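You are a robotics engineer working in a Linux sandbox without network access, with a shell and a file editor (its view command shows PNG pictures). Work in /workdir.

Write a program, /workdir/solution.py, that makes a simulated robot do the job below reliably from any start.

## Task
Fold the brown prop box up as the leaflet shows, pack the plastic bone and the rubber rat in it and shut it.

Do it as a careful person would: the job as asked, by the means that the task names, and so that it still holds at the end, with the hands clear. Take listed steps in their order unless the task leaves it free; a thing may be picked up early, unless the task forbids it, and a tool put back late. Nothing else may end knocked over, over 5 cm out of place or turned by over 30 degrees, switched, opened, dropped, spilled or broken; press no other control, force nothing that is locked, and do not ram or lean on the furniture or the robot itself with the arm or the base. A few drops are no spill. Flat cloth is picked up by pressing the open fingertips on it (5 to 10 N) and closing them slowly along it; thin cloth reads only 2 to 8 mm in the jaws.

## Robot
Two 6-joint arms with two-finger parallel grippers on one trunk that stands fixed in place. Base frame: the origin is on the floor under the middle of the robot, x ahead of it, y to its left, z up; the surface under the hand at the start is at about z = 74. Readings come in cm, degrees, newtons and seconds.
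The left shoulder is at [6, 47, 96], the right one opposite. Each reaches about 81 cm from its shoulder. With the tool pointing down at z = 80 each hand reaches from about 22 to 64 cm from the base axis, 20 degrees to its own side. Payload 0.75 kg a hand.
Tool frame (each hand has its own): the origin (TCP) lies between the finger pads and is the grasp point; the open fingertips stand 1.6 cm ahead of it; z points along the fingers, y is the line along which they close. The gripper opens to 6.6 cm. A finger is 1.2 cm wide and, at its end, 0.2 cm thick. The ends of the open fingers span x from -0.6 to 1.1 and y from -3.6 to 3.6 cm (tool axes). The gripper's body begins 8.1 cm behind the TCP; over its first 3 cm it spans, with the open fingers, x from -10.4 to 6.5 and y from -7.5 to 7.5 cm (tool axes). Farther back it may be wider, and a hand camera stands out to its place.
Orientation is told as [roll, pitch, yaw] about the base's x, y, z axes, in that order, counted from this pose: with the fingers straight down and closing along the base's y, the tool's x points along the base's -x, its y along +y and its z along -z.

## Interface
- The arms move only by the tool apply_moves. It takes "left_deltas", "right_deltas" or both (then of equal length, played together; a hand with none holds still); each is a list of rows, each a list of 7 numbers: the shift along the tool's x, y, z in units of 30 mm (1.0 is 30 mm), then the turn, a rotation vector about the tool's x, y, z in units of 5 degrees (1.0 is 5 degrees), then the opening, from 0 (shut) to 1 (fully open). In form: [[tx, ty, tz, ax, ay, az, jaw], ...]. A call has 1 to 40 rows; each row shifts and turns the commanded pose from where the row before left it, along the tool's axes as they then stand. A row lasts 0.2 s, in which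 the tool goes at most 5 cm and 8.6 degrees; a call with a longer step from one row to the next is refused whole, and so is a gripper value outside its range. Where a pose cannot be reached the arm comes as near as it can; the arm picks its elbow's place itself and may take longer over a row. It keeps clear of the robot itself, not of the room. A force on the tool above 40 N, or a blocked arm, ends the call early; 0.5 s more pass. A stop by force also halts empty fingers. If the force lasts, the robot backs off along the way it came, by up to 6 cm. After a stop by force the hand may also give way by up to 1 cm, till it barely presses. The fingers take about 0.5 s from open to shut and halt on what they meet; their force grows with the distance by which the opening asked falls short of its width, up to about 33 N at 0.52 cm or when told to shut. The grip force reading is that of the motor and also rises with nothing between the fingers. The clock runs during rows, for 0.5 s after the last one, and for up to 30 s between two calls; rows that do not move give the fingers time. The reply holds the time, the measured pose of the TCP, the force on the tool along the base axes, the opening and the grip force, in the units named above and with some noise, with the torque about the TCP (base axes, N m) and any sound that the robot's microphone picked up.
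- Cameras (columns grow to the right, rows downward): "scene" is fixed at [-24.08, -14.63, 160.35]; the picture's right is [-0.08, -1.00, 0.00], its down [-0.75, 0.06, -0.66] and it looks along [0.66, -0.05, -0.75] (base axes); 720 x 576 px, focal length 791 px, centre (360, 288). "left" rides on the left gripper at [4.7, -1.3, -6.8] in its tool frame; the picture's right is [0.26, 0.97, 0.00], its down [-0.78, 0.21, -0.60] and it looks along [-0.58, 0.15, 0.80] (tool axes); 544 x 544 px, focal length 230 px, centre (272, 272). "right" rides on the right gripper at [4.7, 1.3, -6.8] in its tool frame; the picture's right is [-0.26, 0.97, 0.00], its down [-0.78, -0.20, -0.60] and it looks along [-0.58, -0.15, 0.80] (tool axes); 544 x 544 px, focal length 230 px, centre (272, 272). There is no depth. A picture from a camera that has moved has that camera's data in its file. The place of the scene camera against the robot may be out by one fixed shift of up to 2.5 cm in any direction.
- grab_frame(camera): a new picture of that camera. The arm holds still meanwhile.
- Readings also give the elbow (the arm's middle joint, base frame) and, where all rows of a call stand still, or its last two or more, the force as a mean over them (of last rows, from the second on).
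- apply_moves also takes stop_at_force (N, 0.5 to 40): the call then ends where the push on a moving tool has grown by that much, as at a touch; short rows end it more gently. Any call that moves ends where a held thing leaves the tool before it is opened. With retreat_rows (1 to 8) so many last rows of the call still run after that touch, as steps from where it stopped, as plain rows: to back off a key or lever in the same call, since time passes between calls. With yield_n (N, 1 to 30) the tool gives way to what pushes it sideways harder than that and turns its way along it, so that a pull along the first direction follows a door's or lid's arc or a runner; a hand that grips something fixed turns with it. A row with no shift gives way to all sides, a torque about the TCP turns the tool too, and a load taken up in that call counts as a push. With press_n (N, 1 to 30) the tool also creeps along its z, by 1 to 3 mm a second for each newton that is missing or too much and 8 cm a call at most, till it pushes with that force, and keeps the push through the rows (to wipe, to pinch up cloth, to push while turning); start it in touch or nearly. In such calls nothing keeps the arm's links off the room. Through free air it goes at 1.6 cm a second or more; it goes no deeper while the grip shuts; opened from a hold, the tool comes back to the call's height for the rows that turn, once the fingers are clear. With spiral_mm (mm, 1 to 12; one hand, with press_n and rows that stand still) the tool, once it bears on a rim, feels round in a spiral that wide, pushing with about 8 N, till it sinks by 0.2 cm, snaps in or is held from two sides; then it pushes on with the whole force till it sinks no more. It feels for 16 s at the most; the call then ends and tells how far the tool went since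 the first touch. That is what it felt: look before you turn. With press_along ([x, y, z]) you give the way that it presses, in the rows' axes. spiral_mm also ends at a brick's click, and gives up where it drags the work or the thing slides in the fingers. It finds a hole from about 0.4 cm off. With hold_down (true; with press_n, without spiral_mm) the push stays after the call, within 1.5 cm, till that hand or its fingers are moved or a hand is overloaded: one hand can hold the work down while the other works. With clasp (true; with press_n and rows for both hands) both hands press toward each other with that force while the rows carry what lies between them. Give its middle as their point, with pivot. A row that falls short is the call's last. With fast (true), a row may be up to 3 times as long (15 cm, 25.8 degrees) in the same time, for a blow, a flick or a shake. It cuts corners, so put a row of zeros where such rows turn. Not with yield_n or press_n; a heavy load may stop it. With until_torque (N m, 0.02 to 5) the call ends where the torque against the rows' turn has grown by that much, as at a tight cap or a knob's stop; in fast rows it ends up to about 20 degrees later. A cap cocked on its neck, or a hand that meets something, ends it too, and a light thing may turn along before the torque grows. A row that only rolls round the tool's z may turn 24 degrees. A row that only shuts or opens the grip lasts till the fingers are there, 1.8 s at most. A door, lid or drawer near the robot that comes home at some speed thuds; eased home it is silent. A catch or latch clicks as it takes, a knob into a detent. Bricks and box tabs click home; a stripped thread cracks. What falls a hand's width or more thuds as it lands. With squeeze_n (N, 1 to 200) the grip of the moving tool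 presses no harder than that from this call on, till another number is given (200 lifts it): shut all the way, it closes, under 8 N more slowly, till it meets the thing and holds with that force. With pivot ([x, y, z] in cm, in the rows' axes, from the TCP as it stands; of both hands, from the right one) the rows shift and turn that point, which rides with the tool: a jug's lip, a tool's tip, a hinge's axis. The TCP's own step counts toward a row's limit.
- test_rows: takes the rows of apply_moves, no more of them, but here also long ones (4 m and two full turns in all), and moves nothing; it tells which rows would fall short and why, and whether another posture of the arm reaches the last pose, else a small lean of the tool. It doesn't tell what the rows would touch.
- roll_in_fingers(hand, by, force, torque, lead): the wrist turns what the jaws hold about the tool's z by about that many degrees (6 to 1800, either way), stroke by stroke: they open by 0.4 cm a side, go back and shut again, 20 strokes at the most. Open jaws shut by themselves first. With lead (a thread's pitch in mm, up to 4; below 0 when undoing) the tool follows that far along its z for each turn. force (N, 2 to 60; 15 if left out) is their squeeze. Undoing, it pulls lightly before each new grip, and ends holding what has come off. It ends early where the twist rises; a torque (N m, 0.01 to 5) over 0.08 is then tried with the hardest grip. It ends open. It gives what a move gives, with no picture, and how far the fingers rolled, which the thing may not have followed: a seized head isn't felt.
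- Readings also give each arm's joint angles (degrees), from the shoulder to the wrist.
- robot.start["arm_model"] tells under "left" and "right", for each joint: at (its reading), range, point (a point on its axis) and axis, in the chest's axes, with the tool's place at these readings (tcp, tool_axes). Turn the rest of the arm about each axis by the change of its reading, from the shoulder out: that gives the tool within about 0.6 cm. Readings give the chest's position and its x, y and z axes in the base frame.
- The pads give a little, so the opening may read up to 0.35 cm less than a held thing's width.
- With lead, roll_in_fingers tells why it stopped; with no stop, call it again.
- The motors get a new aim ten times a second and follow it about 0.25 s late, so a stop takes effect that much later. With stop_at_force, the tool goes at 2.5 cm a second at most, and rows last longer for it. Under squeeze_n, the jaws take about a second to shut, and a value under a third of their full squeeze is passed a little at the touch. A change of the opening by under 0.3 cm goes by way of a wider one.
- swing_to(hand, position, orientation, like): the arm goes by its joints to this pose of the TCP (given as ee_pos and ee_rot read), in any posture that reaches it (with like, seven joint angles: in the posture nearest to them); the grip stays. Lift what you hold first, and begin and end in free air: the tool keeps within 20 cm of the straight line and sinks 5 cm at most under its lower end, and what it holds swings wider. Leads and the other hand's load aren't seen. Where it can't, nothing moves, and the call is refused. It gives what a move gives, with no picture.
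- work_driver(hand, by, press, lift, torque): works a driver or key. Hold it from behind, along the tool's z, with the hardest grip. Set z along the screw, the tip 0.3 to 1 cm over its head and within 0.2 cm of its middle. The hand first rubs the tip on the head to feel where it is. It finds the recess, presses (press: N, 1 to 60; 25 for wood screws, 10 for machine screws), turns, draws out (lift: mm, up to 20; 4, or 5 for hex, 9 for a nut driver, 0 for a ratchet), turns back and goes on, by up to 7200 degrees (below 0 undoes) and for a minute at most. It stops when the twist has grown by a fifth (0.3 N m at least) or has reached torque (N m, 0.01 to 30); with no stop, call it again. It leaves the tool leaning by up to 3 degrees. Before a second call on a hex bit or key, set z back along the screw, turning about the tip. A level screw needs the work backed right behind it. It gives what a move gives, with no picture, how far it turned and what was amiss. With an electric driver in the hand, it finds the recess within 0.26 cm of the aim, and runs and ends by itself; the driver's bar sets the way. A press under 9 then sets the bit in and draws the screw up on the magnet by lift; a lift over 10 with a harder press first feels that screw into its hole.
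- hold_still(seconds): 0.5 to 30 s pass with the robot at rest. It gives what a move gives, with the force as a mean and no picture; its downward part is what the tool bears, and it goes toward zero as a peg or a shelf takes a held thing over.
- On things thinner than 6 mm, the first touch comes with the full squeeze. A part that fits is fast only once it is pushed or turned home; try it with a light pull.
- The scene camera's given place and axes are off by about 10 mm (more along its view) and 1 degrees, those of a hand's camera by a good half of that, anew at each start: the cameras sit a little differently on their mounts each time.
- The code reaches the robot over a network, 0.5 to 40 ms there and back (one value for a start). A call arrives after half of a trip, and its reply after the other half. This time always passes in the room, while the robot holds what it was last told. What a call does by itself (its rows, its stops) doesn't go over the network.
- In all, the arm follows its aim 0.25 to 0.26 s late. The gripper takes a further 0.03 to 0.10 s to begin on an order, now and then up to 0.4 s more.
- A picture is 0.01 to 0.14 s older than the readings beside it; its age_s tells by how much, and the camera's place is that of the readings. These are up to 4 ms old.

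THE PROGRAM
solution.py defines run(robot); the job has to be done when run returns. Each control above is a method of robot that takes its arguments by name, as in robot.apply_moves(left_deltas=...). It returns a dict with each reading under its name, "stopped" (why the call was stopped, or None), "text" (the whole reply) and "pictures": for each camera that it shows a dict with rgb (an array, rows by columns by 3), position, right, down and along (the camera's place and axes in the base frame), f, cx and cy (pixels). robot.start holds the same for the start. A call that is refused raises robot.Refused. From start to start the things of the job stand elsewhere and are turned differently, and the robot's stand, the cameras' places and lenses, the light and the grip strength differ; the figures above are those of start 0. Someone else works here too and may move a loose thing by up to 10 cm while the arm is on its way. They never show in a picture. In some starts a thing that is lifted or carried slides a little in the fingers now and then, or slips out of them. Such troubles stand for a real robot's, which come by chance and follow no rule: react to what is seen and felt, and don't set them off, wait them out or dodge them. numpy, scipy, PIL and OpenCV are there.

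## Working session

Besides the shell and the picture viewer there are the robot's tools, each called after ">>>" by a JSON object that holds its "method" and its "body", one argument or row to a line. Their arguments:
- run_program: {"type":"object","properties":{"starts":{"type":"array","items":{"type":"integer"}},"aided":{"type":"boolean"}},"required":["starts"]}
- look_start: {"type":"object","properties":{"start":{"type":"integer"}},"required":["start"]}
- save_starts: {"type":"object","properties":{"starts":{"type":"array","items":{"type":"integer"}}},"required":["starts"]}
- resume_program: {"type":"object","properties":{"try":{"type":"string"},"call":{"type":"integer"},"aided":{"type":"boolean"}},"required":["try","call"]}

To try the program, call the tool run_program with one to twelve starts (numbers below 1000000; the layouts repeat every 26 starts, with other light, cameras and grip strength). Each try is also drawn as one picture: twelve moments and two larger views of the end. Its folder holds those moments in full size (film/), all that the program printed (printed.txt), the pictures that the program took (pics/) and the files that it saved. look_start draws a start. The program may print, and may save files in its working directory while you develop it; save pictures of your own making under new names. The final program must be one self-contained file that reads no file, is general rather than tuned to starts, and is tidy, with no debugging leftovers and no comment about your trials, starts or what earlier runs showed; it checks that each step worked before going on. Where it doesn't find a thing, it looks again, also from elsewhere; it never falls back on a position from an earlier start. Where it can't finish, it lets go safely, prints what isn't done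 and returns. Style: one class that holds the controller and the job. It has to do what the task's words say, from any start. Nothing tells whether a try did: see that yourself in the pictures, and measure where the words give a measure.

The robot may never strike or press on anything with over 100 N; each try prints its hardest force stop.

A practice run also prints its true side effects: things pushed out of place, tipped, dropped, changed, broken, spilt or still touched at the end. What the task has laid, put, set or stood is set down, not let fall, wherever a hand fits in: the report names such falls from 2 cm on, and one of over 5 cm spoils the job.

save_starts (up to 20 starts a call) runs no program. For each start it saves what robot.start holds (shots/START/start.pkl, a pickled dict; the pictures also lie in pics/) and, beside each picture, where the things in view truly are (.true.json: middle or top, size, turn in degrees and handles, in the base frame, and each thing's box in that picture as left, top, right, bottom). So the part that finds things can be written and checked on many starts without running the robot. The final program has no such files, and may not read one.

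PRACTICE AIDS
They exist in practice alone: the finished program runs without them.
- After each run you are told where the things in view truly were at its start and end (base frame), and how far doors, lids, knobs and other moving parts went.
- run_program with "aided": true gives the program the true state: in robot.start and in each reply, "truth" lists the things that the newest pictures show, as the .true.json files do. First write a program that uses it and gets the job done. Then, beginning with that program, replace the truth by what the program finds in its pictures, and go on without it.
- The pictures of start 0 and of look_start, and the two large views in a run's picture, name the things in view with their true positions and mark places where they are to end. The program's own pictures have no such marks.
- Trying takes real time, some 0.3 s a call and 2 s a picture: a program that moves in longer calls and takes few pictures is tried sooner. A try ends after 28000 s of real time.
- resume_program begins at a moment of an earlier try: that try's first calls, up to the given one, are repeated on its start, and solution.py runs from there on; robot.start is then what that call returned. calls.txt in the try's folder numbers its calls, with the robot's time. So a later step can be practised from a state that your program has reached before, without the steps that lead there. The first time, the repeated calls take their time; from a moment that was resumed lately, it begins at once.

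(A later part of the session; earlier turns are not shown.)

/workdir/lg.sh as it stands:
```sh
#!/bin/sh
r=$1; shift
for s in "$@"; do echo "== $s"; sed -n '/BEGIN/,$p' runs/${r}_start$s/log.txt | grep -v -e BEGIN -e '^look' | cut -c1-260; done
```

>>> {"method": "run_program", "body": {
  "starts": [15,41],
  "aided": true
}}

```text
start 15: the program crashed; ended at 488 s after 101 calls; force stops 0; side effects: none; picture: runs/017_start15/film.png
truly, at the start (base frame, cm): brown prop box middle [40.5, -20.6, 74.1], turned 171.0 degrees; plastic bone middle [35.2, 7.5, 75.2], turned -18.0 degrees; brown prop box inside top [40.4, -20.7, 74.3], turned 171.0 degrees; rubber rat middle [54.8, 8.9, 75.3], turned -136.0 degrees; brown prop box right side middle [30.0, -18.8, 74.1], turned to 0.0 degrees (shut 90.0, open 0.0); brown prop box right front ear middle [31.8, -7.7, 74.1], turned to -0.0 degrees (shut 90.0, open 0.0); brown prop box front wall middle [42.3, -9.6, 74.1], turned to -0.0 degrees (shut 90.0, open 0.0); brown prop box wall top middle [42.7, -6.8, 74.1], turned to -0.0 degrees (shut 90.0, open 0.0); brown prop box right back ear middle [28.2, -29.8, 74.1], turned to 0.0 degrees (shut 90.0, open 0.0); brown prop box inner wall middle [43.2, -4.1, 74.1], turned to 0.0 degrees (shut 90.0, open 0.0); brown prop box back wall middle [38.6, -31.5, 74.1], turned to -0.0 degrees (shut 90.0, open 0.0); brown prop box left side middle [50.9, -22.3, 74.1], turned to 0.0 degrees (shut 90.0, open 0.0); brown prop box left front ear middle [52.8, -11.2, 74.1], turned to -0.0 degrees (shut 90.0, open 0.0); brown prop box left back ear middle [49.1, -33.2, 74.1], turned to 0.0 degrees (shut 90.0, open 0.0); brown prop box right lid wing middle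 [27.4, -40.8, 74.1], turned to 0.0 degrees (shut 90.0, open 0.0); brown prop box lid middle [36.9, -42.0, 74.1], turned to 0.0 degrees (shut 90.0, open 0.0)
truly, at the end (base frame, cm): brown prop box middle [42.6, -17.9, 74.2], turned 169.0 degrees; plastic bone middle [35.2, 7.5, 75.2], turned -18.0 degrees; brown prop box inside top [42.6, -18.1, 74.3], turned 169.0 degrees; rubber rat middle [54.8, 8.9, 75.3], turned -136.0 degrees; brown prop box inner wall middle [45.9, -1.6, 74.2], turned to 0.0 degrees (shut 90.0, open 0.0); brown prop box wall top middle [45.4, -4.3, 74.2], turned to 0.0 degrees (shut 90.0, open 0.0); brown prop box front wall middle [44.8, -7.0, 74.2], turned to 0.0 degrees (shut 90.0, open 0.0); brown prop box left front ear middle [55.2, -8.9, 74.2], turned to 0.0 degrees (shut 90.0, open 0.0); brown prop box right front ear middle [34.4, -4.8, 74.2], turned to 0.1 degrees (shut 90.0, open 0.0); brown prop box left side middle [53.0, -20.0, 74.2], turned to 0.1 degrees (shut 90.0, open 0.0); brown prop box right side middle [32.2, -15.8, 74.2], turned to 0.0 degrees (shut 90.0, open 0.0); brown prop box back wall middle [40.5, -28.8, 74.2], turned to -0.1 degrees (shut 90.0, open 0.0); brown prop box left back ear middle [50.9, -30.8, 74.2], turned to 0.3 degrees (shut 90.0, open 0.0); brown prop box right back ear middle [30.1, -26.7, 74.2], turned to 0.3 degrees (shut 90.0, open 0.0); leaflet middle [80.8, -13.3, 87.3], turned -99.0 degrees; brown prop box lid middle [38.4, -39.2, 74.1], turned to 0.1 degrees (shut 90.0, open 0.0)
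truly, parts that move: brown prop box right side turns from 90 (shut) to 0 (open) degrees: 0 at the start, 0 to 0 on the way, 0 at the end; brown prop box right front ear turns from 90 (shut) to 0 (open) degrees: -0 at the start, -0 to 0.1 on the way, 0.1 at the end; brown prop box front wall turns from 90 (shut) to 0 (open) degrees: -0 at the start, -0 to 0.1 on the way, 0 at the end; brown prop box wall top turns from 90 (shut) to 0 (open) degrees: -0 at the start, -0 to -0 on the way, 0 at the end; brown prop box right back ear turns from 90 (shut) to 0 (open) degrees: 0 at the start, 0 to 0.4 on the way, 0.3 at the end; brown prop box inner wall turns from 90 (shut) to 0 (open) degrees: 0 at the start, 0 to 0 on the way, 0 at the end; brown prop box back wall turns from 90 (shut) to 0 (open) degrees: -0 at the start, -0.3 to -0 on the way, -0.1 at the end; brown prop box left side turns from 90 (shut) to 0 (open) degrees: 0 at the start, 0 to 0.1 on the way, 0.1 at the end
Traceback (most recent call last):
  File "solution.py", line 489, in run
    f=best_flap(b,h,(0,14.24),(0,1),(1,0),4.58,(0,),(lam,)); raise_(f,'inner wall',ui=-1.1); b.say(b.angles())
                                                             ~~~~~~^^^^^^^^^^^^^^^^^^^^^^^^
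  File "solution.py", line 453, in raise_
    mv([f.way(ui,max(1.5,al/10),1,W),f.way(ui,1.2,1,W)]); mv([f.way(ui,.2,1,W,F=3,n=3),f.way(ui,.2,p0,W,F=F,n=4)])
                                                          ~~^^^^^^^^^^^^^^^^^^^^^^^^^^^^^^^^^^^^^^^^^^^^^^^^^^^^^^
  File "solution.py", line 446, in <lambda>
    b,h=f.b,f.h; mv=lambda w,**k:b.mv(**{h:w},**{'tag':'-',**k}); out=name
                                 ~~~~^^^^^^^^^^^^^^^^^^^^^^^^^^^
  File "solution.py", line 354, in mv
    q=s.solve(h,p+(w.p-p)*t,RV(rv*t)@R,s.pt[h],q); seq[h].append((q,F+(Fb@w.F-F)*t,j+(w.jaw-j)*t))
  File "solution.py", line 333, in solve
    if margin(q)<2: s.save(); raise RuntimeError(f'no reach {h} {pb} {q}')
                              ^^^^^^^^^^^^^^^^^^^^^^^^^^^^^^^^^^^^^^^^^^^^
RuntimeError: no reach right [ 0.   16.43  0.21] [49.56 68.84 31.51 -6.71 77.95 62.87]

start 41: the program crashed; ended at 204 s after 82 calls; force stops 4, the hardest at 40 N; side effects: none; picture: runs/017_start41/film.png
truly, at the start (base frame, cm): brown prop box middle [40.5, -20.6, 74.1], turned 171.0 degrees; plastic bone middle [35.2, 7.5, 75.2], turned -18.0 degrees; brown prop box inside top [40.4, -20.7, 74.3], turned 171.0 degrees; rubber rat middle [54.8, 8.9, 75.3], turned -136.0 degrees; brown prop box left back ear middle [49.1, -33.2, 74.1], turned to 0.0 degrees (shut 90.0, open 0.0); brown prop box back wall middle [38.6, -31.5, 74.1], turned to -0.0 degrees (shut 90.0, open 0.0); brown prop box left side middle [50.9, -22.3, 74.1], turned to 0.0 degrees (shut 90.0, open 0.0); brown prop box left lid wing middle [46.3, -43.9, 74.1], turned to 0.0 degrees (shut 90.0, open 0.0); brown prop box lid middle [36.9, -42.0, 74.1], turned to 0.0 degrees (shut 90.0, open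 0.0); brown prop box right back ear middle [28.2, -29.8, 74.1], turned to 0.0 degrees (shut 90.0, open 0.0); brown prop box right side middle [30.0, -18.8, 74.1], turned to 0.0 degrees (shut 90.0, open 0.0); brown prop box left front ear middle [52.8, -11.2, 74.1], turned to -0.0 degrees (shut 90.0, open 0.0); brown prop box right lid wing middle [27.4, -40.8, 74.1], turned to 0.0 degrees (shut 90.0, open 0.0); brown prop box front wall middle [42.3, -9.6, 74.1], turned to -0.0 degrees (shut 90.0, open 0.0); brown prop box lid flap middle [35.3, -52.0, 74.1], turned to 0.0 degrees (shut 90.0, open 0.0); brown prop box wall top middle [42.7, -6.8, 74.1], turned to -0.0 degrees (shut 90.0, open 0.0)
truly, at the end (base frame, cm): brown prop box middle [42.9, -16.3, 74.2], turned 170.0 degrees; plastic bone middle [35.2, 7.5, 75.2], turned -18.0 degrees; brown prop box inside top [42.9, -16.5, 74.3], turned 170.0 degrees; rubber rat middle [54.8, 8.9, 75.3], turned -136.0 degrees; brown prop box left lid wing middle [48.7, -39.6, 74.2], turned to 0.3 degrees (shut 90.0, open 0.0); brown prop box lid middle [39.3, -37.7, 74.1], turned to 0.0 degrees (shut 90.0, open 0.0); brown prop box lid flap middle [38.0, -45.3, 76.1], turned to 102.1 degrees (shut 90.0, open 0.0); brown prop box left back ear middle [51.5, -29.0, 74.2], turned to 0.4 degrees (shut 90.0, open 0.0); brown prop box back wall middle [41.1, -27.3, 74.2], turned to -0.0 degrees (shut 90.0, open 0.0); brown prop box right lid wing middle [29.8, -36.4, 74.2], turned to 1.0 degrees (shut 90.0, open 0.0); brown prop box right back ear middle [30.6, -25.4, 74.2], turned to 0.3 degrees (shut 90.0, open 0.0); brown prop box left side middle [53.4, -18.1, 74.2], turned to 0.2 degrees (shut 90.0, open 0.0); brown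 prop box right side middle [32.4, -14.5, 74.2], turned to 0.2 degrees (shut 90.0, open 0.0); brown prop box left front ear middle [55.2, -7.0, 74.2], turned to 0.0 degrees (shut 90.0, open 0.0); brown prop box front wall middle [44.8, -5.3, 74.2], turned to 0.0 degrees (shut 90.0, open 0.0); brown prop box wall top middle [45.2, -2.6, 74.2], turned to 0.1 degrees (shut 90.0, open 0.0)
truly, parts that move: brown prop box left back ear turns from 90 (shut) to 0 (open) degrees: 0 at the start, 0 to 0.4 on the way, 0.4 at the end; brown prop box back wall turns from 90 (shut) to 0 (open) degrees: -0 at the start, -0.4 to -0 on the way, -0 at the end; brown prop box left side turns from 90 (shut) to 0 (open) degrees: 0 at the start, 0 to 0.2 on the way, 0.2 at the end; brown prop box left lid wing turns from 90 (shut) to 0 (open) degrees: 0 at the start, 0 to 1 on the way, 0.3 at the end; brown prop box lid turns from 90 (shut) to 0 (open) degrees: 0 at the start, 0 to 0.3 on the way, 0 at the end; brown prop box right back ear turns from 90 (shut) to 0 (open) degrees: 0 at the start, 0 to 0.4 on the way, 0.3 at the end; brown prop box right side turns from 90 (shut) to 0 (open) degrees: 0 at the start, 0 to 0.2 on the way, 0.2 at the end; brown prop box left front ear turns from 90 (shut) to 0 (open) degrees: -0 at the start, -0 to 0.3 on the way, 0 at the end
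Traceback (most recent call last):
  File "solution.py", line 491, in run
    f=best_flap(b,h,(7.7,-23.5),(1,0),(0,1),3.98,(0,),(lam,)); raise_(f,'left lid wing'); b.say(b.angles())
                                                               ~~~~~~^^^^^^^^^^^^^^^^^^^
  File "solution.py", line 455, in raise_
    mv([f.way(ui,.2,p0+3,w0,c,F,n=3),f.way(ui,.2,top,w0-.15,c,F*.7)],turn=3.5); a=b.ang(name); w=b.wd(h)
    ~~^^^^^^^^^^^^^^^^^^^^^^^^^^^^^^^^^^^^^^^^^^^^^^^^^^^^^^^^^^^^^^^^^^^^^^^^
  File "solution.py", line 446, in <lambda>
    b,h=f.b,f.h; mv=lambda w,**k:b.mv(**{h:w},**{'tag':'-',**k}); out=name
                                 ~~~~^^^^^^^^^^^^^^^^^^^^^^^^^^^
  File "solution.py", line 354, in mv
    q=s.solve(h,p+(w.p-p)*t,RV(rv*t)@R,s.pt[h],q); seq[h].append((q,F+(Fb@w.F-F)*t,j+(w.jaw-j)*t))
  File "solution.py", line 333, in solve
    if margin(q)<2: s.save(); raise RuntimeError(f'no reach {h} {pb} {q}')
                              ^^^^^^^^^^^^^^^^^^^^^^^^^^^^^^^^^^^^^^^^^^^^
RuntimeError: no reach right [  9.72 -23.71   1.81] [   9.92   24.03  125.87  135.68   -2.55 -208.61]
```

```bash
cd /workdir; ./lg.sh 017 15 41 | grep -v -e FLAP | cut -c1-200
```

```text
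== 15
lid flap [0.0 w-0.1 -0.5 a47.4 ->19.1] [19.1 w-0.1 -0.5 a66.2 ->30.7] [30.7 w-0.1 -0.7 a79.1 ->39.0]
lid flap 65.1/0 90.3/0 hold0:90.3/0 ->46.4;
    75.4/0 98.9/0 hold5:99.2/0 ->56.9;
    75.9/0 99.4/0 hold10:99.6/0 ->58.2;
    75.6/0 99.8/0 hold20:100.2/0 ->58.6;
    75.7/0 100.2/0 hold40:100.4/0 ->58.7;
    74.9/0 99.2/0 hold80:99.6/0 ->58.7;
    77.0/0 101.3/0 hold160:101.7/0 ->59.6;
    lf=60 B(0.0,0.1)0
#84  r (0.1,-29.8,8.0) e(0.1,-0.1,0.0) F(0,1,-10) w4.1 | lf=60 B(0.0,0.1)0 
== 41
lid flap [0.0 w0.0 -0.6 a45.6 ->18.2] [18.2 w-0.0 -0.6 a62.4 ->28.4] [28.4 w-0.6 -1.5 a92.2 ->46.0]
lid flap 74.1/0 103.1/0 127.2/0 hold0:127.2/0 ->66.8;
    rlw=1 lf=67 B(0.2,0.2)0
#59 - r (0.1,-27.0,1.3) e(0.3,1.7,0.9) F(7,5,0) w3.1 | rlw=1 lf=126 B(0.1,0.3)0 stopped in row 8 (right hand): the force on the tool passed its limit at 40 N (the readings are from after the stop); th
#60 - r (0.4,-27.3,2.0) e(0.6,1.3,-4.4) F(-5,-4,4) w4.8 | llw=1 rlw=1 lf=102 B(0.4,1.1)0 stopped in row 2 (right hand): the force on the tool passed its limit at 40 N (the readings are from after the 
#68 - r (0.2,-27.0,1.3) e(0.4,1.6,1.0) F(6,4,0) w3.1 | llw=1 rlw=1 lf=125 B(0.1,0.3)0 stopped in row 9 (right hand): the force on the tool passed its limit at 40 N (the readings are from after the sto
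#69 - r (0.5,-27.3,2.0) e(0.7,1.3,-4.4) F(-7,-4,4) w4.8 | llw=1 rlw=1 lf=102 B(0.4,1.1)1 stopped in row 2 (right hand): the force on the tool passed its limit at 40 N (the readings are from after the 
lid flap 90.6/0 118.4/0 148.0/0 164.2/15 hold0:164.2/15 ->90.6;
    99.1/0 125.5/0 154.3/0 170.0/1 hold10:169.9/1 ->126.2;
    102.1/0 124.7/0 155.6/0 168.7/4 hold30:168.6/4 ->124.7;
    llw=1 rlw=1 lf=102 B(0.4,1.1)1
#70  r (-0.2,-29.6,7.8) e(-0.2,0.1,-0.2) F(12,4,-7) w4.0 | llw=1 rlw=1 lf=102 B(0.4,1.2)1 
#78 - r (9.7,-23.4,3.1) e(-0.1,0.4,1.4) F(-10,-2,5) w5.5 | rlw=1 lf=102 B(0.0,0.0)0 right hand out of reach, approached as far as the arm can: row 5 (row 5: the arm can't take that pose from this post
#79 - r (9.7,-23.7,2.6) e(-0.1,0.2,2.0) F(-10,-3,6) w5.5 | rlw=1 lf=102 B(0.0,0.0)0 right hand out of reach, approached as far as the arm can: row 2 (row 2: the arm can't take that pose from this post
#80 - r (9.8,-23.7,2.0) e(0.4,0.2,1.5) F(-10,-2,7) w5.2 | rlw=1 lf=102 B(0.0,0.0)0 right hand out of reach, approached as far as the arm can: row 2 (row 2: the arm can't take that pose from this postu
```

```bash
cd /workdir; ls; ls dev; wc -l dev/*.py; cat mk.sh lg.sh; ls runs | tail -30
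```

```text
dev
fake.py
geo.py
leaf.py
lg.sh
maps.py
mk.sh
outline.py
pics
runs
shots
solution.py
start0
t1.py
t10.py
t2.py
t3.py
t4.py
t5.py
t6.py
t7.py
t8.py
t9.py
v
e1.py
e10.py
e11.py
e12.py
e13.py
e14.py
e2.py
e3.py
e4.py
e5.py
e6.py
e7.py
e8.py
e9.py
est0.py
fit0.py
lib0.py
lib1.py
lib2.py
model.py
ops.py
ops2.py
   18 dev/e1.py
   36 dev/e10.py
   19 dev/e11.py
   17 dev/e12.py
   41 dev/e13.py
   27 dev/e14.py
   13 dev/e2.py
   21 dev/e3.py
   22 dev/e4.py
   27 dev/e5.py
   29 dev/e6.py
   27 dev/e7.py
   37 dev/e8.py
    8 dev/e9.py
   82 dev/est0.py
   71 dev/fit0.py
   48 dev/lib0.py
   86 dev/lib1.py
  106 dev/lib2.py
   43 dev/model.py
   57 dev/ops.py
   21 dev/ops2.py
  856 total
#!/bin/sh
cat dev/lib1.py dev/model.py dev/fit0.py dev/est0.py dev/lib2.py dev/ops.py "$@" | grep -v '^from model' > solution.py
#!/bin/sh
r=$1; shift
for s in "$@"; do echo "== $s"; sed -n '/BEGIN/,$p' runs/${r}_start$s/log.txt | grep -v -e BEGIN -e '^look' | cut -c1-260; done
009_start25
009_start51
010_start103
010_start129
010_start155
010_start25
010_start51
010_start77
011_start103
011_start129
011_start155
011_start25
011_start51
011_start77
012_start31
012_start5
012_start57
012_start83
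013_start15
013_start41
013_start67
013_start93
014_start15
014_start41
015_start15
015_start41
016_start15
016_start41
017_start15
017_start41
```

```bash
cd /workdir; cat dev/lib1.py dev/model.py dev/lib2.py
```

```text
import numpy as np, pickle, time, cv2, os
from scipy.spatial.transform import Rotation as Rot
np.set_printoptions(precision=2,suppress=True,linewidth=170)
R0=np.diag([-1.,1,-1]); CT=np.array([[0,0,1],[0,1,0],[-1,0,0.]])
def rot(rpy): return Rot.from_euler('xyz',rpy,degrees=True).as_matrix()@R0
def rpy(R): return Rot.from_matrix(R@R0).as_euler('xyz',degrees=True)
def RV(v): return cv2.Rodrigues(np.radians(np.array(v,float)))[0]
def VR(R): return np.degrees(Rot.from_matrix(R).as_rotvec())
def A(*a): return np.array(a,float)
def unit(v): v=np.array(v,float); return v/np.linalg.norm(v)
def RX(a): return RV([a,0,0])
def RY(a): return RV([0,a,0])
def RZ(a): return RV([0,0,a])
SG={'left':-1,'right':1}; L1,L2,L3,EL=30.59,30.0,19.97,78.69
LIM=np.array([[-175,175],[-104,70],[2,178],[-175,175],[-105,126],[-175,175.]])
def shoulder(h): return A(6,-47*SG[h],96.01)
def fk(h,q):
    Ra=RZ(q[0]); e=shoulder(h)+L1*(Ra@RY(q[1]-EL))[:,0]; Rf=Ra@RY(q[1]+q[2]-90); w=e+L2*Rf[:,0]
    R4=Rf@RX(q[3]); R5=R4@RY(q[4]); R=R5@RX(q[5])@CT
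    return w+L3*R[:,2],R,np.array([[0,0,1],Ra[:,1],Ra[:,1],Rf[:,0],R4[:,1],R5[:,0]]),np.array([shoulder(h),shoulder(h),e,w,w,w])
def ik(h,p,R,near=None):
    d=p-L3*R[:,2]-shoulder(h); r=np.linalg.norm(d)
    if r>L1+L2-.02: return None
    el=np.degrees(np.arcsin(d[2]/r)+np.arccos((L1**2+r*r-L2**2)/(2*L1*r))); bend=np.degrees(np.arccos((r*r-L1**2-L2**2)/(2*L1*L2)))
    q=A(np.degrees(np.arctan2(d[1],d[0])),EL-el,bend+90-EL,0,0,0)
    M=(RZ(q[0])@RY(q[1]+q[2]-90)).T@R@CT.T
    q[3:]=np.degrees([np.arctan2(M[1,0],-M[2,0]),np.arccos(np.clip(M[0,0],-1,1)),np.arctan2(M[0,1],M[0,2])])
    if near is not None:
        alt=q*[1,1,1,1,-1,1]+[0,0,0,180,0,180]
        c=[near+(x-near+180)%360-180 for x in (q,alt)]
        q=min(c,key=lambda x:abs(x-near).sum())
    return q
def margin(q): return -99 if q is None else min((q-LIM[:,0]).min(),(LIM[:,1]-q).min())
def readq(h,r):
    s=SG[h]; q=np.array(r[h+'_joint angles'])[[0,1,3,4,5,6]]*[s,1,1,s,1,s]
    k=ik(h,np.array(r[h+'_ee_pos']),rot(r[h+'_ee_rot']),q)
    return q if k is None or abs(k-q).max()>3 else k
STD=('clock','ee_pos','ee_rot','force','torque','grip_width','grip_force','joint angles','elbow','chest position','chest axes','mean force')
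class Bot:
    def __init__(s,robot):
        s.r=robot; s.last=robot.start; s.log=[]; s.T={}; s.out=open('log.txt','w'); s.calls=0
        s.q={h:readq(h,s.last) for h in SG}
        s.cmd={h:s.meas(h) for h in SG}
        s.jaw={h:min(1,s.last[h+'_grip_width']/6.59) for h in SG}
        s.note(robot.start)
    def say(s,*a): print(*a,file=s.out,flush=True)
    def note(s,r):
        for t in r.get('truth',[]): s.T[t['name'].replace('brown prop box ','')]=t
    def meas(s,h): return np.array(s.last[h+'_ee_pos']),rot(s.last[h+'_ee_rot'])
    def rows(s,h,wps,jaw,step,rstep):
        p0,Ra=s.cmd[h]; rows=[]
        for p,R in wps:
            p=np.array(p,float); rv=VR(Ra.T@R)
            n=int(max(1,np.ceil(np.linalg.norm(p-p0)/step-1e-6),np.ceil(np.linalg.norm(rv)/rstep-1e-6)))
            for i in range(n):
                rows.append([float(x) for x in list(Ra.T@(p-p0)/n/3)+list(rv/n/5)+[jaw]])
                Ra=Ra@RV(rv/n)
                q=ik(h,p0+(p-p0)*(i+1)/n,Ra,s.q[h])
                if margin(q)<1: s.say('UNREACHABLE',h,p,q)
                else: s.q[h]=q
            p0=p;Ra=R
        s.cmd[h]=(p0,Ra)
        return rows
    def path(s,h,wps,jaw=None,step=3,rstep=8,quiet=False,**kw):
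        if jaw is not None: s.jaw[h]=jaw
        rows=s.rows(h,wps,s.jaw[h],step,rstep)
        for i in range(0,len(rows),40):
            r=s.r.apply_moves(**{h+'_deltas':rows[i:i+40]},**kw); s.last=r; s.note(r); s.calls+=1
            if r['stopped']: break
        p,R=s.meas(h)
        extra=[l for l in r['text'].split('\n') if l.split(':')[0].replace('left_','').replace('right_','') not in STD and 'allow a turn' not in l]
        if not quiet or extra: s.say(f"#{s.calls} {r['clock']:.1f}",h[0],'cmd',s.cmd[h][0],'err',p-s.cmd[h][0],VR(R@s.cmd[h][1].T).round(1),'F',r[h+'_force'],extra or '')
        if r['stopped'] or 'out of reach' in r['text']: s.cmd[h]=(p,R); s.q[h]=readq(h,r)
        return r
    def go(s,h,p,R=None,**kw): return s.path(h,[(p,s.cmd[h][1] if R is None else R)],**kw)
    def travel(s,h,p,R,zmin=None,**kw):
        q0=s.q[h]; q1=ik(h,p,R); n=int(abs(q1-q0).max()/5)+1
        wps=[fk(h,q0+(q1-q0)*(i+1)/n)[:2] for i in range(n)]
        return s.path(h,wps,**kw)
    def pic(s,cam,tag=''):
        r=s.r.grab_frame(camera=cam); s.note(r); s.calls+=1
        s.log.append(dict(tag=tag,cam=cam,pic=r['pictures'][cam],read={k:v for k,v in s.last.items() if k not in('pictures','text','truth')},truth=dict(s.T),cmd=dict(s.cmd)))
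        return r['pictures'][cam]
    def save(s): pickle.dump(s.log,open('log.pkl','wb'))
    def frame(s):
        b=s.T['brown prop box']; return A(*b['centre'][:2],74),RZ(b['yaw']+180)
import numpy as np, cv2
from scipy.spatial.transform import Rotation as Rot
def RV(v): return Rot.from_rotvec(np.radians(v)).as_matrix()
def VR(R): return np.degrees(Rot.from_matrix(R).as_rotvec())
def A(*a): return np.array(a,float)
def mirror(p): return [(-x,y) for x,y in p][::-1]
SIDE=[(8.15,-8.32),(13.05,-8.32),(13.05,8.33),(8.15,8.33)]
FEAR=[(8.42,8.33),(12.92,8.33),(12.92,11.9),(11.9,14.28),(8.42,14.28)]
BEAR=[(8.42,-8.32),(8.42,-14.0),(11.9,-14.0),(12.92,-12.0),(12.92,-8.32)]
WING=[(7.7,-14.3),(7.7,-29.3),(11.68,-27.75),(11.68,-18.85),(10.25,-16.5),(8.75,-14.9)]
PANELS={
 'base':(None,None,None,[(-8.15,-8.65),(8.15,-8.65),(8.15,8.67),(-8.15,8.67)]),
 'left side':('base',(8.15,0),(0,-1),SIDE),
 'right side':('base',(-8.15,0),(0,1),mirror(SIDE)),
 'left front ear':('left side',(0,8.33),(1,0),FEAR),
 'right front ear':('right side',(0,8.33),(1,0),mirror(FEAR)),
 'left back ear':('left side',(0,-8.32),(-1,0),BEAR),
 'right back ear':('right side',(0,-8.32),(-1,0),mirror(BEAR)),
 'front wall':('base',(0,8.67),(1,0),[(-8.15,8.67),(8.15,8.67),(8.15,13.56),(-8.15,13.56)]),
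 'wall top':('front wall',(0,13.56),(1,0),[(-7.85,13.56),(7.85,13.56),(7.85,14.24),(-7.85,14.24)]),
 'inner wall':('wall top',(0,14.24),(1,0),[(-7.85,14.24),(7.85,14.24),(7.66,18.82),(6.1,18.82),(6.1,19.1),(2.85,19.1),(2.85,18.82),(-2.85,18.82),(-2.85,19.1),(-6.1,19.1),(-6.1,18.82),(-7.66,18.82)]),
 'back wall':('base',(0,-8.65),(-1,0),[(-8.15,-13.55),(8.15,-13.55),(8.15,-8.65),(-8.15,-8.65)]),
 'lid':('back wall',(0,-13.55),(-1,0),[(-7.7,-29.84),(7.7,-29.84),(7.7,-13.55),(-7.7,-13.55)]),
 'left lid wing':('lid',(7.7,0),(0,-1),WING),
 'right lid wing':('lid',(-7.7,0),(0,1),mirror(WING)),
 'lid flap':('lid',(0,-29.84),(-1,0),[(-5.95,-33.95),(5.95,-33.95),(6.96,-29.84),(-6.96,-29.84)]),
}
def panel_frames(ang):
    T={'base':(np.eye(3),A(0,0,0.15))}
    for n,(par,piv,ax,_) in PANELS.items():
        if par:
            R,t=T[par]; Q=RV(A(*ax,0)*ang.get(n,0)); p=A(*piv,0)
            T[n]=(R@Q,t+R@(p-Q@p))
    return T
def draw(rgb,Rc,c,o,F,ang,f=230.1,cx=272,cy=272,col=(0,255,0),s=1):
    T=panel_frames(ang)
    for n,(par,piv,ax,poly) in PANELS.items():
        R,t=T[n]; P=np.array([(x,y,.15) for x,y in poly]); P=np.concatenate([np.linspace(P[i],P[(i+1)%len(P)],12) for i in range(len(P))])
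        Q=((P@R.T+t)@F.T+o-c)@Rc.T
        ok=Q[:,2]>1; uv=((Q[:,:2]/np.maximum(Q[:,2:],1)*f+[cx,cy])*s-.5)
        for i in range(len(P)-1):
            if ok[i] and ok[i+1]: cv2.line(rgb,tuple((uv[i]*16).astype(int).tolist()),tuple((uv[i+1]*16).astype(int).tolist()),col,1,cv2.LINE_AA,4)
    return rgb
def V(v,d=1): return '('+','.join(f'{x+0:.{d}f}' for x in np.round(v,d)+0.)+')'
KJ=A(1.4,4.2,5,.8,1.2,.17); FR=A(.15,1.14,.4,.15,.28,.17)
def grav(h,q):
    p,R,ax,pt=fk(h,q); up=unit(pt[2]-pt[1]); n=np.cross
    return sum(m*.0981*ax[1]@n(c-pt[1],[0,0,-1]) for m,c in [(0.8,pt[1]+up*21),(0.32,(pt[2]+pt[3])/2),(0.41,pt[3]-ax[3]*4),(0.72,p-R[:,2]*11.5)])
class Way:
    def __init__(s,p,R=None,F=(0,0,0),jaw=None,pt=None,n=None): s.p,s.R,s.F,s.jaw,s.pt,s.n=A(*p),R,A(*F),jaw,pt,n
class Ctl(Cal):
    def __init__(s,robot):
        super().__init__(robot)
        s.sg={h:np.zeros(6) for h in SG}; s.F={h:np.zeros(3) for h in SG}; s.pt={h:TIP for h in SG}; s.rec=[]
    def aimed(s,h,q,sg,F):
        p,R,ax,pt=fk(h,q); g=grav(h,q)-6.5
        fr=FR+[0,.1*g,0,0,0,0]
        return q+sg*fr-[0,.39+.22*g,.05,0,0,0]+np.cross(ax,(p+R@s.pt[h]-pt)/100)@F/KJ
    def row(s,h,q,sg,F,jaw):
        p,R=fk(h,s.aimed(h,q,sg,F))[:2]; p0,Ra=s.cmd[h]; d=Ra.T@(p-p0); w=VR(Ra.T@R)
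        k=min(1,4.8/max(np.linalg.norm(d),1e-9),8.4/max(np.linalg.norm(w),1e-9)); d,w=d*k,w*k
        s.cmd[h]=(p0+Ra@d,Ra@RV(w))
        return [float(x) for x in (*d/3,*w/5,jaw)]
    def play(s,seq,learn=.5,tag='',pre=True,**kw):
        """seq: hand -> list of (q,F,jaw), equal lengths"""
        rows={h:[] for h in seq}
        for i in range(len(next(iter(seq.values())))):
            new={h:np.clip(s.sg[h]+(seq[h][i][0]-s.q[h])/.03,-1,1) for h in seq}
            if pre and any((abs(new[h]-s.sg[h])*FR).max()>.6 for h in seq):
                for h in seq: rows[h].append(s.row(h,s.q[h],new[h],s.F[h],s.jaw[h]))
            for h in seq:
                s.q[h],s.F[h],s.jaw[h]=seq[h][i]; s.sg[h]=new[h]
                rows[h].append(s.row(h,s.q[h],s.sg[h],s.F[h],s.jaw[h]))
        for h in seq: rows[h].append(s.row(h,s.q[h],s.sg[h],s.F[h],s.jaw[h]))
        for i in range(0,len(rows[h]),40):
            r=s.r.apply_moves(**{h+'_deltas':rows[h][i:i+40] for h in seq},**kw); s.last=r; s.note(r); s.calls+=1
            if r['stopped']: break
        extra=[l for l in r['text'].split('\n') if l.split(':')[0].replace('left_','').replace('right_','') not in STD and 'allow a turn' not in l and 'stops so far' not in l]
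        out=''
        for h in seq:
            p,R=s.meas(h); pd,Rd=fk(h,s.q[h])[:2]; o,F=s.E.box()
            e=p+R@s.pt[h]-pd-Rd@s.pt[h]
            out+=f" {h[0]} {V(s.where(h,s.pt[h]))} e{V(F.T@e)} F{V(F.T@r[h+'_force'],0)} w{r[h+'_grip_width']:.1f}"
            s.rec.append(dict(h=h,qc=ik(h,*s.cmd[h],s.q[h]),qm=readq(h,r),qd=s.q[h],sg=s.sg[h],F=r[h+'_force'],T=r[h+'_torque'],Fd=s.F[h],stop=r['stopped'],n=s.calls))
            if r['stopped'] or 'out of reach' in r['text']:
                s.cmd[h]=(p,R); s.q[h]=readq(h,r); s.F[h]=np.zeros(3); s.sg[h]=np.zeros(6)
            elif learn and not s.F[h].any():
                s.cmd[h]=(s.cmd[h][0]+learn*(p-pd),RV(learn*VR(R@Rd.T))@s.cmd[h][1])
        if tag!='-' or extra: s.say(f"#{s.calls} {tag}{out} |",s.angles(),' '.join(extra)[:120])
        return r
    def solve(s,h,pb,Rb,pt,near):
        o,F=s.E.box(); R=F@Rb; p=o+F@A(*pb)-R@pt; x=s.E.x[s.E.sl(h)]; pm,Rm=p,R; q=near
        for i in range(3):
            q=ik(h,pm,Rm,near)
            if margin(q)<2: s.save(); raise RuntimeError(f'no reach {h} {pb} {q}')
            if i==2: return q
            pt_,Rt=arm_true(h,q,x); pm=pm+p-pt_; Rm=R@Rt.T@Rm
    def planned(s,h):
        o,F=s.E.box(); p,R=arm_true(h,s.q[h],s.E.x[s.E.sl(h)]); return F.T@(p+R@s.pt[h]-o),F.T@R
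    def mv(s,step=2,turn=5,**kw):
        plans={h:kw.pop(h) for h in SG if h in kw}; plans={h:(v if isinstance(v,list) else [v]) for h,v in plans.items()}
        seq={h:[] for h in plans}; Fb=s.E.box()[1]; cur={}
        for h in plans:
            if plans[h][0].pt is not None: s.pt[h]=plans[h][0].pt
            cur[h]=(*s.planned(h),s.F[h],s.jaw[h],s.q[h])
        for ws in zip(*plans.values()):
            n=1
            for h,w in zip(plans,ws):
                if w.R is None: w.R=cur[h][1]
                if w.jaw is None: w.jaw=cur[h][3]
                n=max(n,w.n or 1,np.linalg.norm(w.p-cur[h][0])/step,np.linalg.norm(VR(w.R@cur[h][1].T))/turn,np.linalg.norm(Fb@w.F-cur[h][2])/4)
            n=int(np.ceil(n-1e-3))
            for h,w in zip(plans,ws):
                p,R,F,j,q=cur[h]; rv=VR(w.R@R.T)
                for t in np.arange(1,n+1)/n:
                    q=s.solve(h,p+(w.p-p)*t,RV(rv*t)@R,s.pt[h],q); seq[h].append((q,F+(Fb@w.F-F)*t,j+(w.jaw-j)*t))
                cur[h]=(w.p,w.R,Fb@w.F,w.jaw,q)
        return s.play(seq,**kw)
    def swing(s,jaw=None,**kw):
        qs={h:kw.pop(h) for h in SG if h in kw}
        for h,w in qs.items():
            if isinstance(w,Way):
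                if w.pt is not None: s.pt[h]=w.pt
                if w.jaw is not None: s.jaw[h]=w.jaw
                qs[h]=s.solve(h,w.p,w.R,s.pt[h],None)
        n=int(max(max(abs(q-s.q[h]).max()/6,np.linalg.norm(fk(h,q)[0]-fk(h,s.q[h])[0])/3.5,np.linalg.norm(VR(fk(h,q)[1].T@fk(h,s.q[h])[1]))/6.5) for h,q in qs.items()))+1
        return s.play({h:[(s.q[h]+(q-s.q[h])*t,np.zeros(3),s.jaw[h] if jaw is None else jaw) for t in np.arange(1,n+1)/n] for h,q in qs.items()},pre=False,**kw)
    def travel(s,h,p,R,jaw=None): return s.swing(jaw=jaw,**{h:ik(h,p,R)})
    def ang(s,n): return s.T.get(n,{'now':0})['now']
    def wd(s,h): return s.last[h+'_grip_width']
    def shift(s):
        o,F=s.E.box(); return F.T@(A(*s.T['brown prop box']['centre'])-o)
    def angles(s):
        b=s.T['brown prop box']; o,F=s.E.box()
        return ' '.join(f"{''.join(w[0] for w in n.split())}={t['now']:.0f}" for n,t in s.T.items() if 'now' in t and abs(t['now'])>.5)+f" B{V((F.T@(A(*b['centre'])-o))[:2])}{(b['yaw']-s.E.x[-1])%360-180:.0f}"+(f" t{b['tilt']}" if b['tilt'] else '')
    def save(s): pickle.dump(s.log,open('log.pkl','wb')); pickle.dump(s.rec,open('rec.pkl','wb'))
    def wait(s,t): s.last=s.r.hold_still(seconds=t); s.calls+=1; s.note(s.last); s.say(f'#{s.calls} wait',t,s.angles())
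    def sync(s):
        t=s.T['brown prop box']; s.E.x[-3:-1]=t['centre'][:2]; d=(t['yaw']-s.E.x[-1])%360-180; s.E.x[-1]+=d if abs(d)>.9 else 0
    def store(s): pickle.dump({k:getattr(s,k) for k in 'E cmd q jaw T calls sg F pt'.split()}|dict(E=(s.E.x,s.E.P)),open(f'state{s.calls}.pkl','wb'))
    def load(s,f):
        d=pickle.load(open(f,'rb')); T={**d['T'],**s.T}; E=Est([0,0],0); E.x,E.P=d['E']; s.__dict__.update(d); s.E=E; s.T=T
PARK={'left':A(28,34,102),'right':A(28,-42,102)}
def begin(robot,n=5):
    b=Ctl(robot); b.start_est()
    for h,oth in (('left','right'),('right','left')):
        b.travel(oth,PARK[oth],rot([0,0,0])); b.calibrate(h,n)
    b.travel('right',PARK['right'],rot([0,0,0])); b.pic('scene'); b.store(); b.say('BEGIN')
    return b
```

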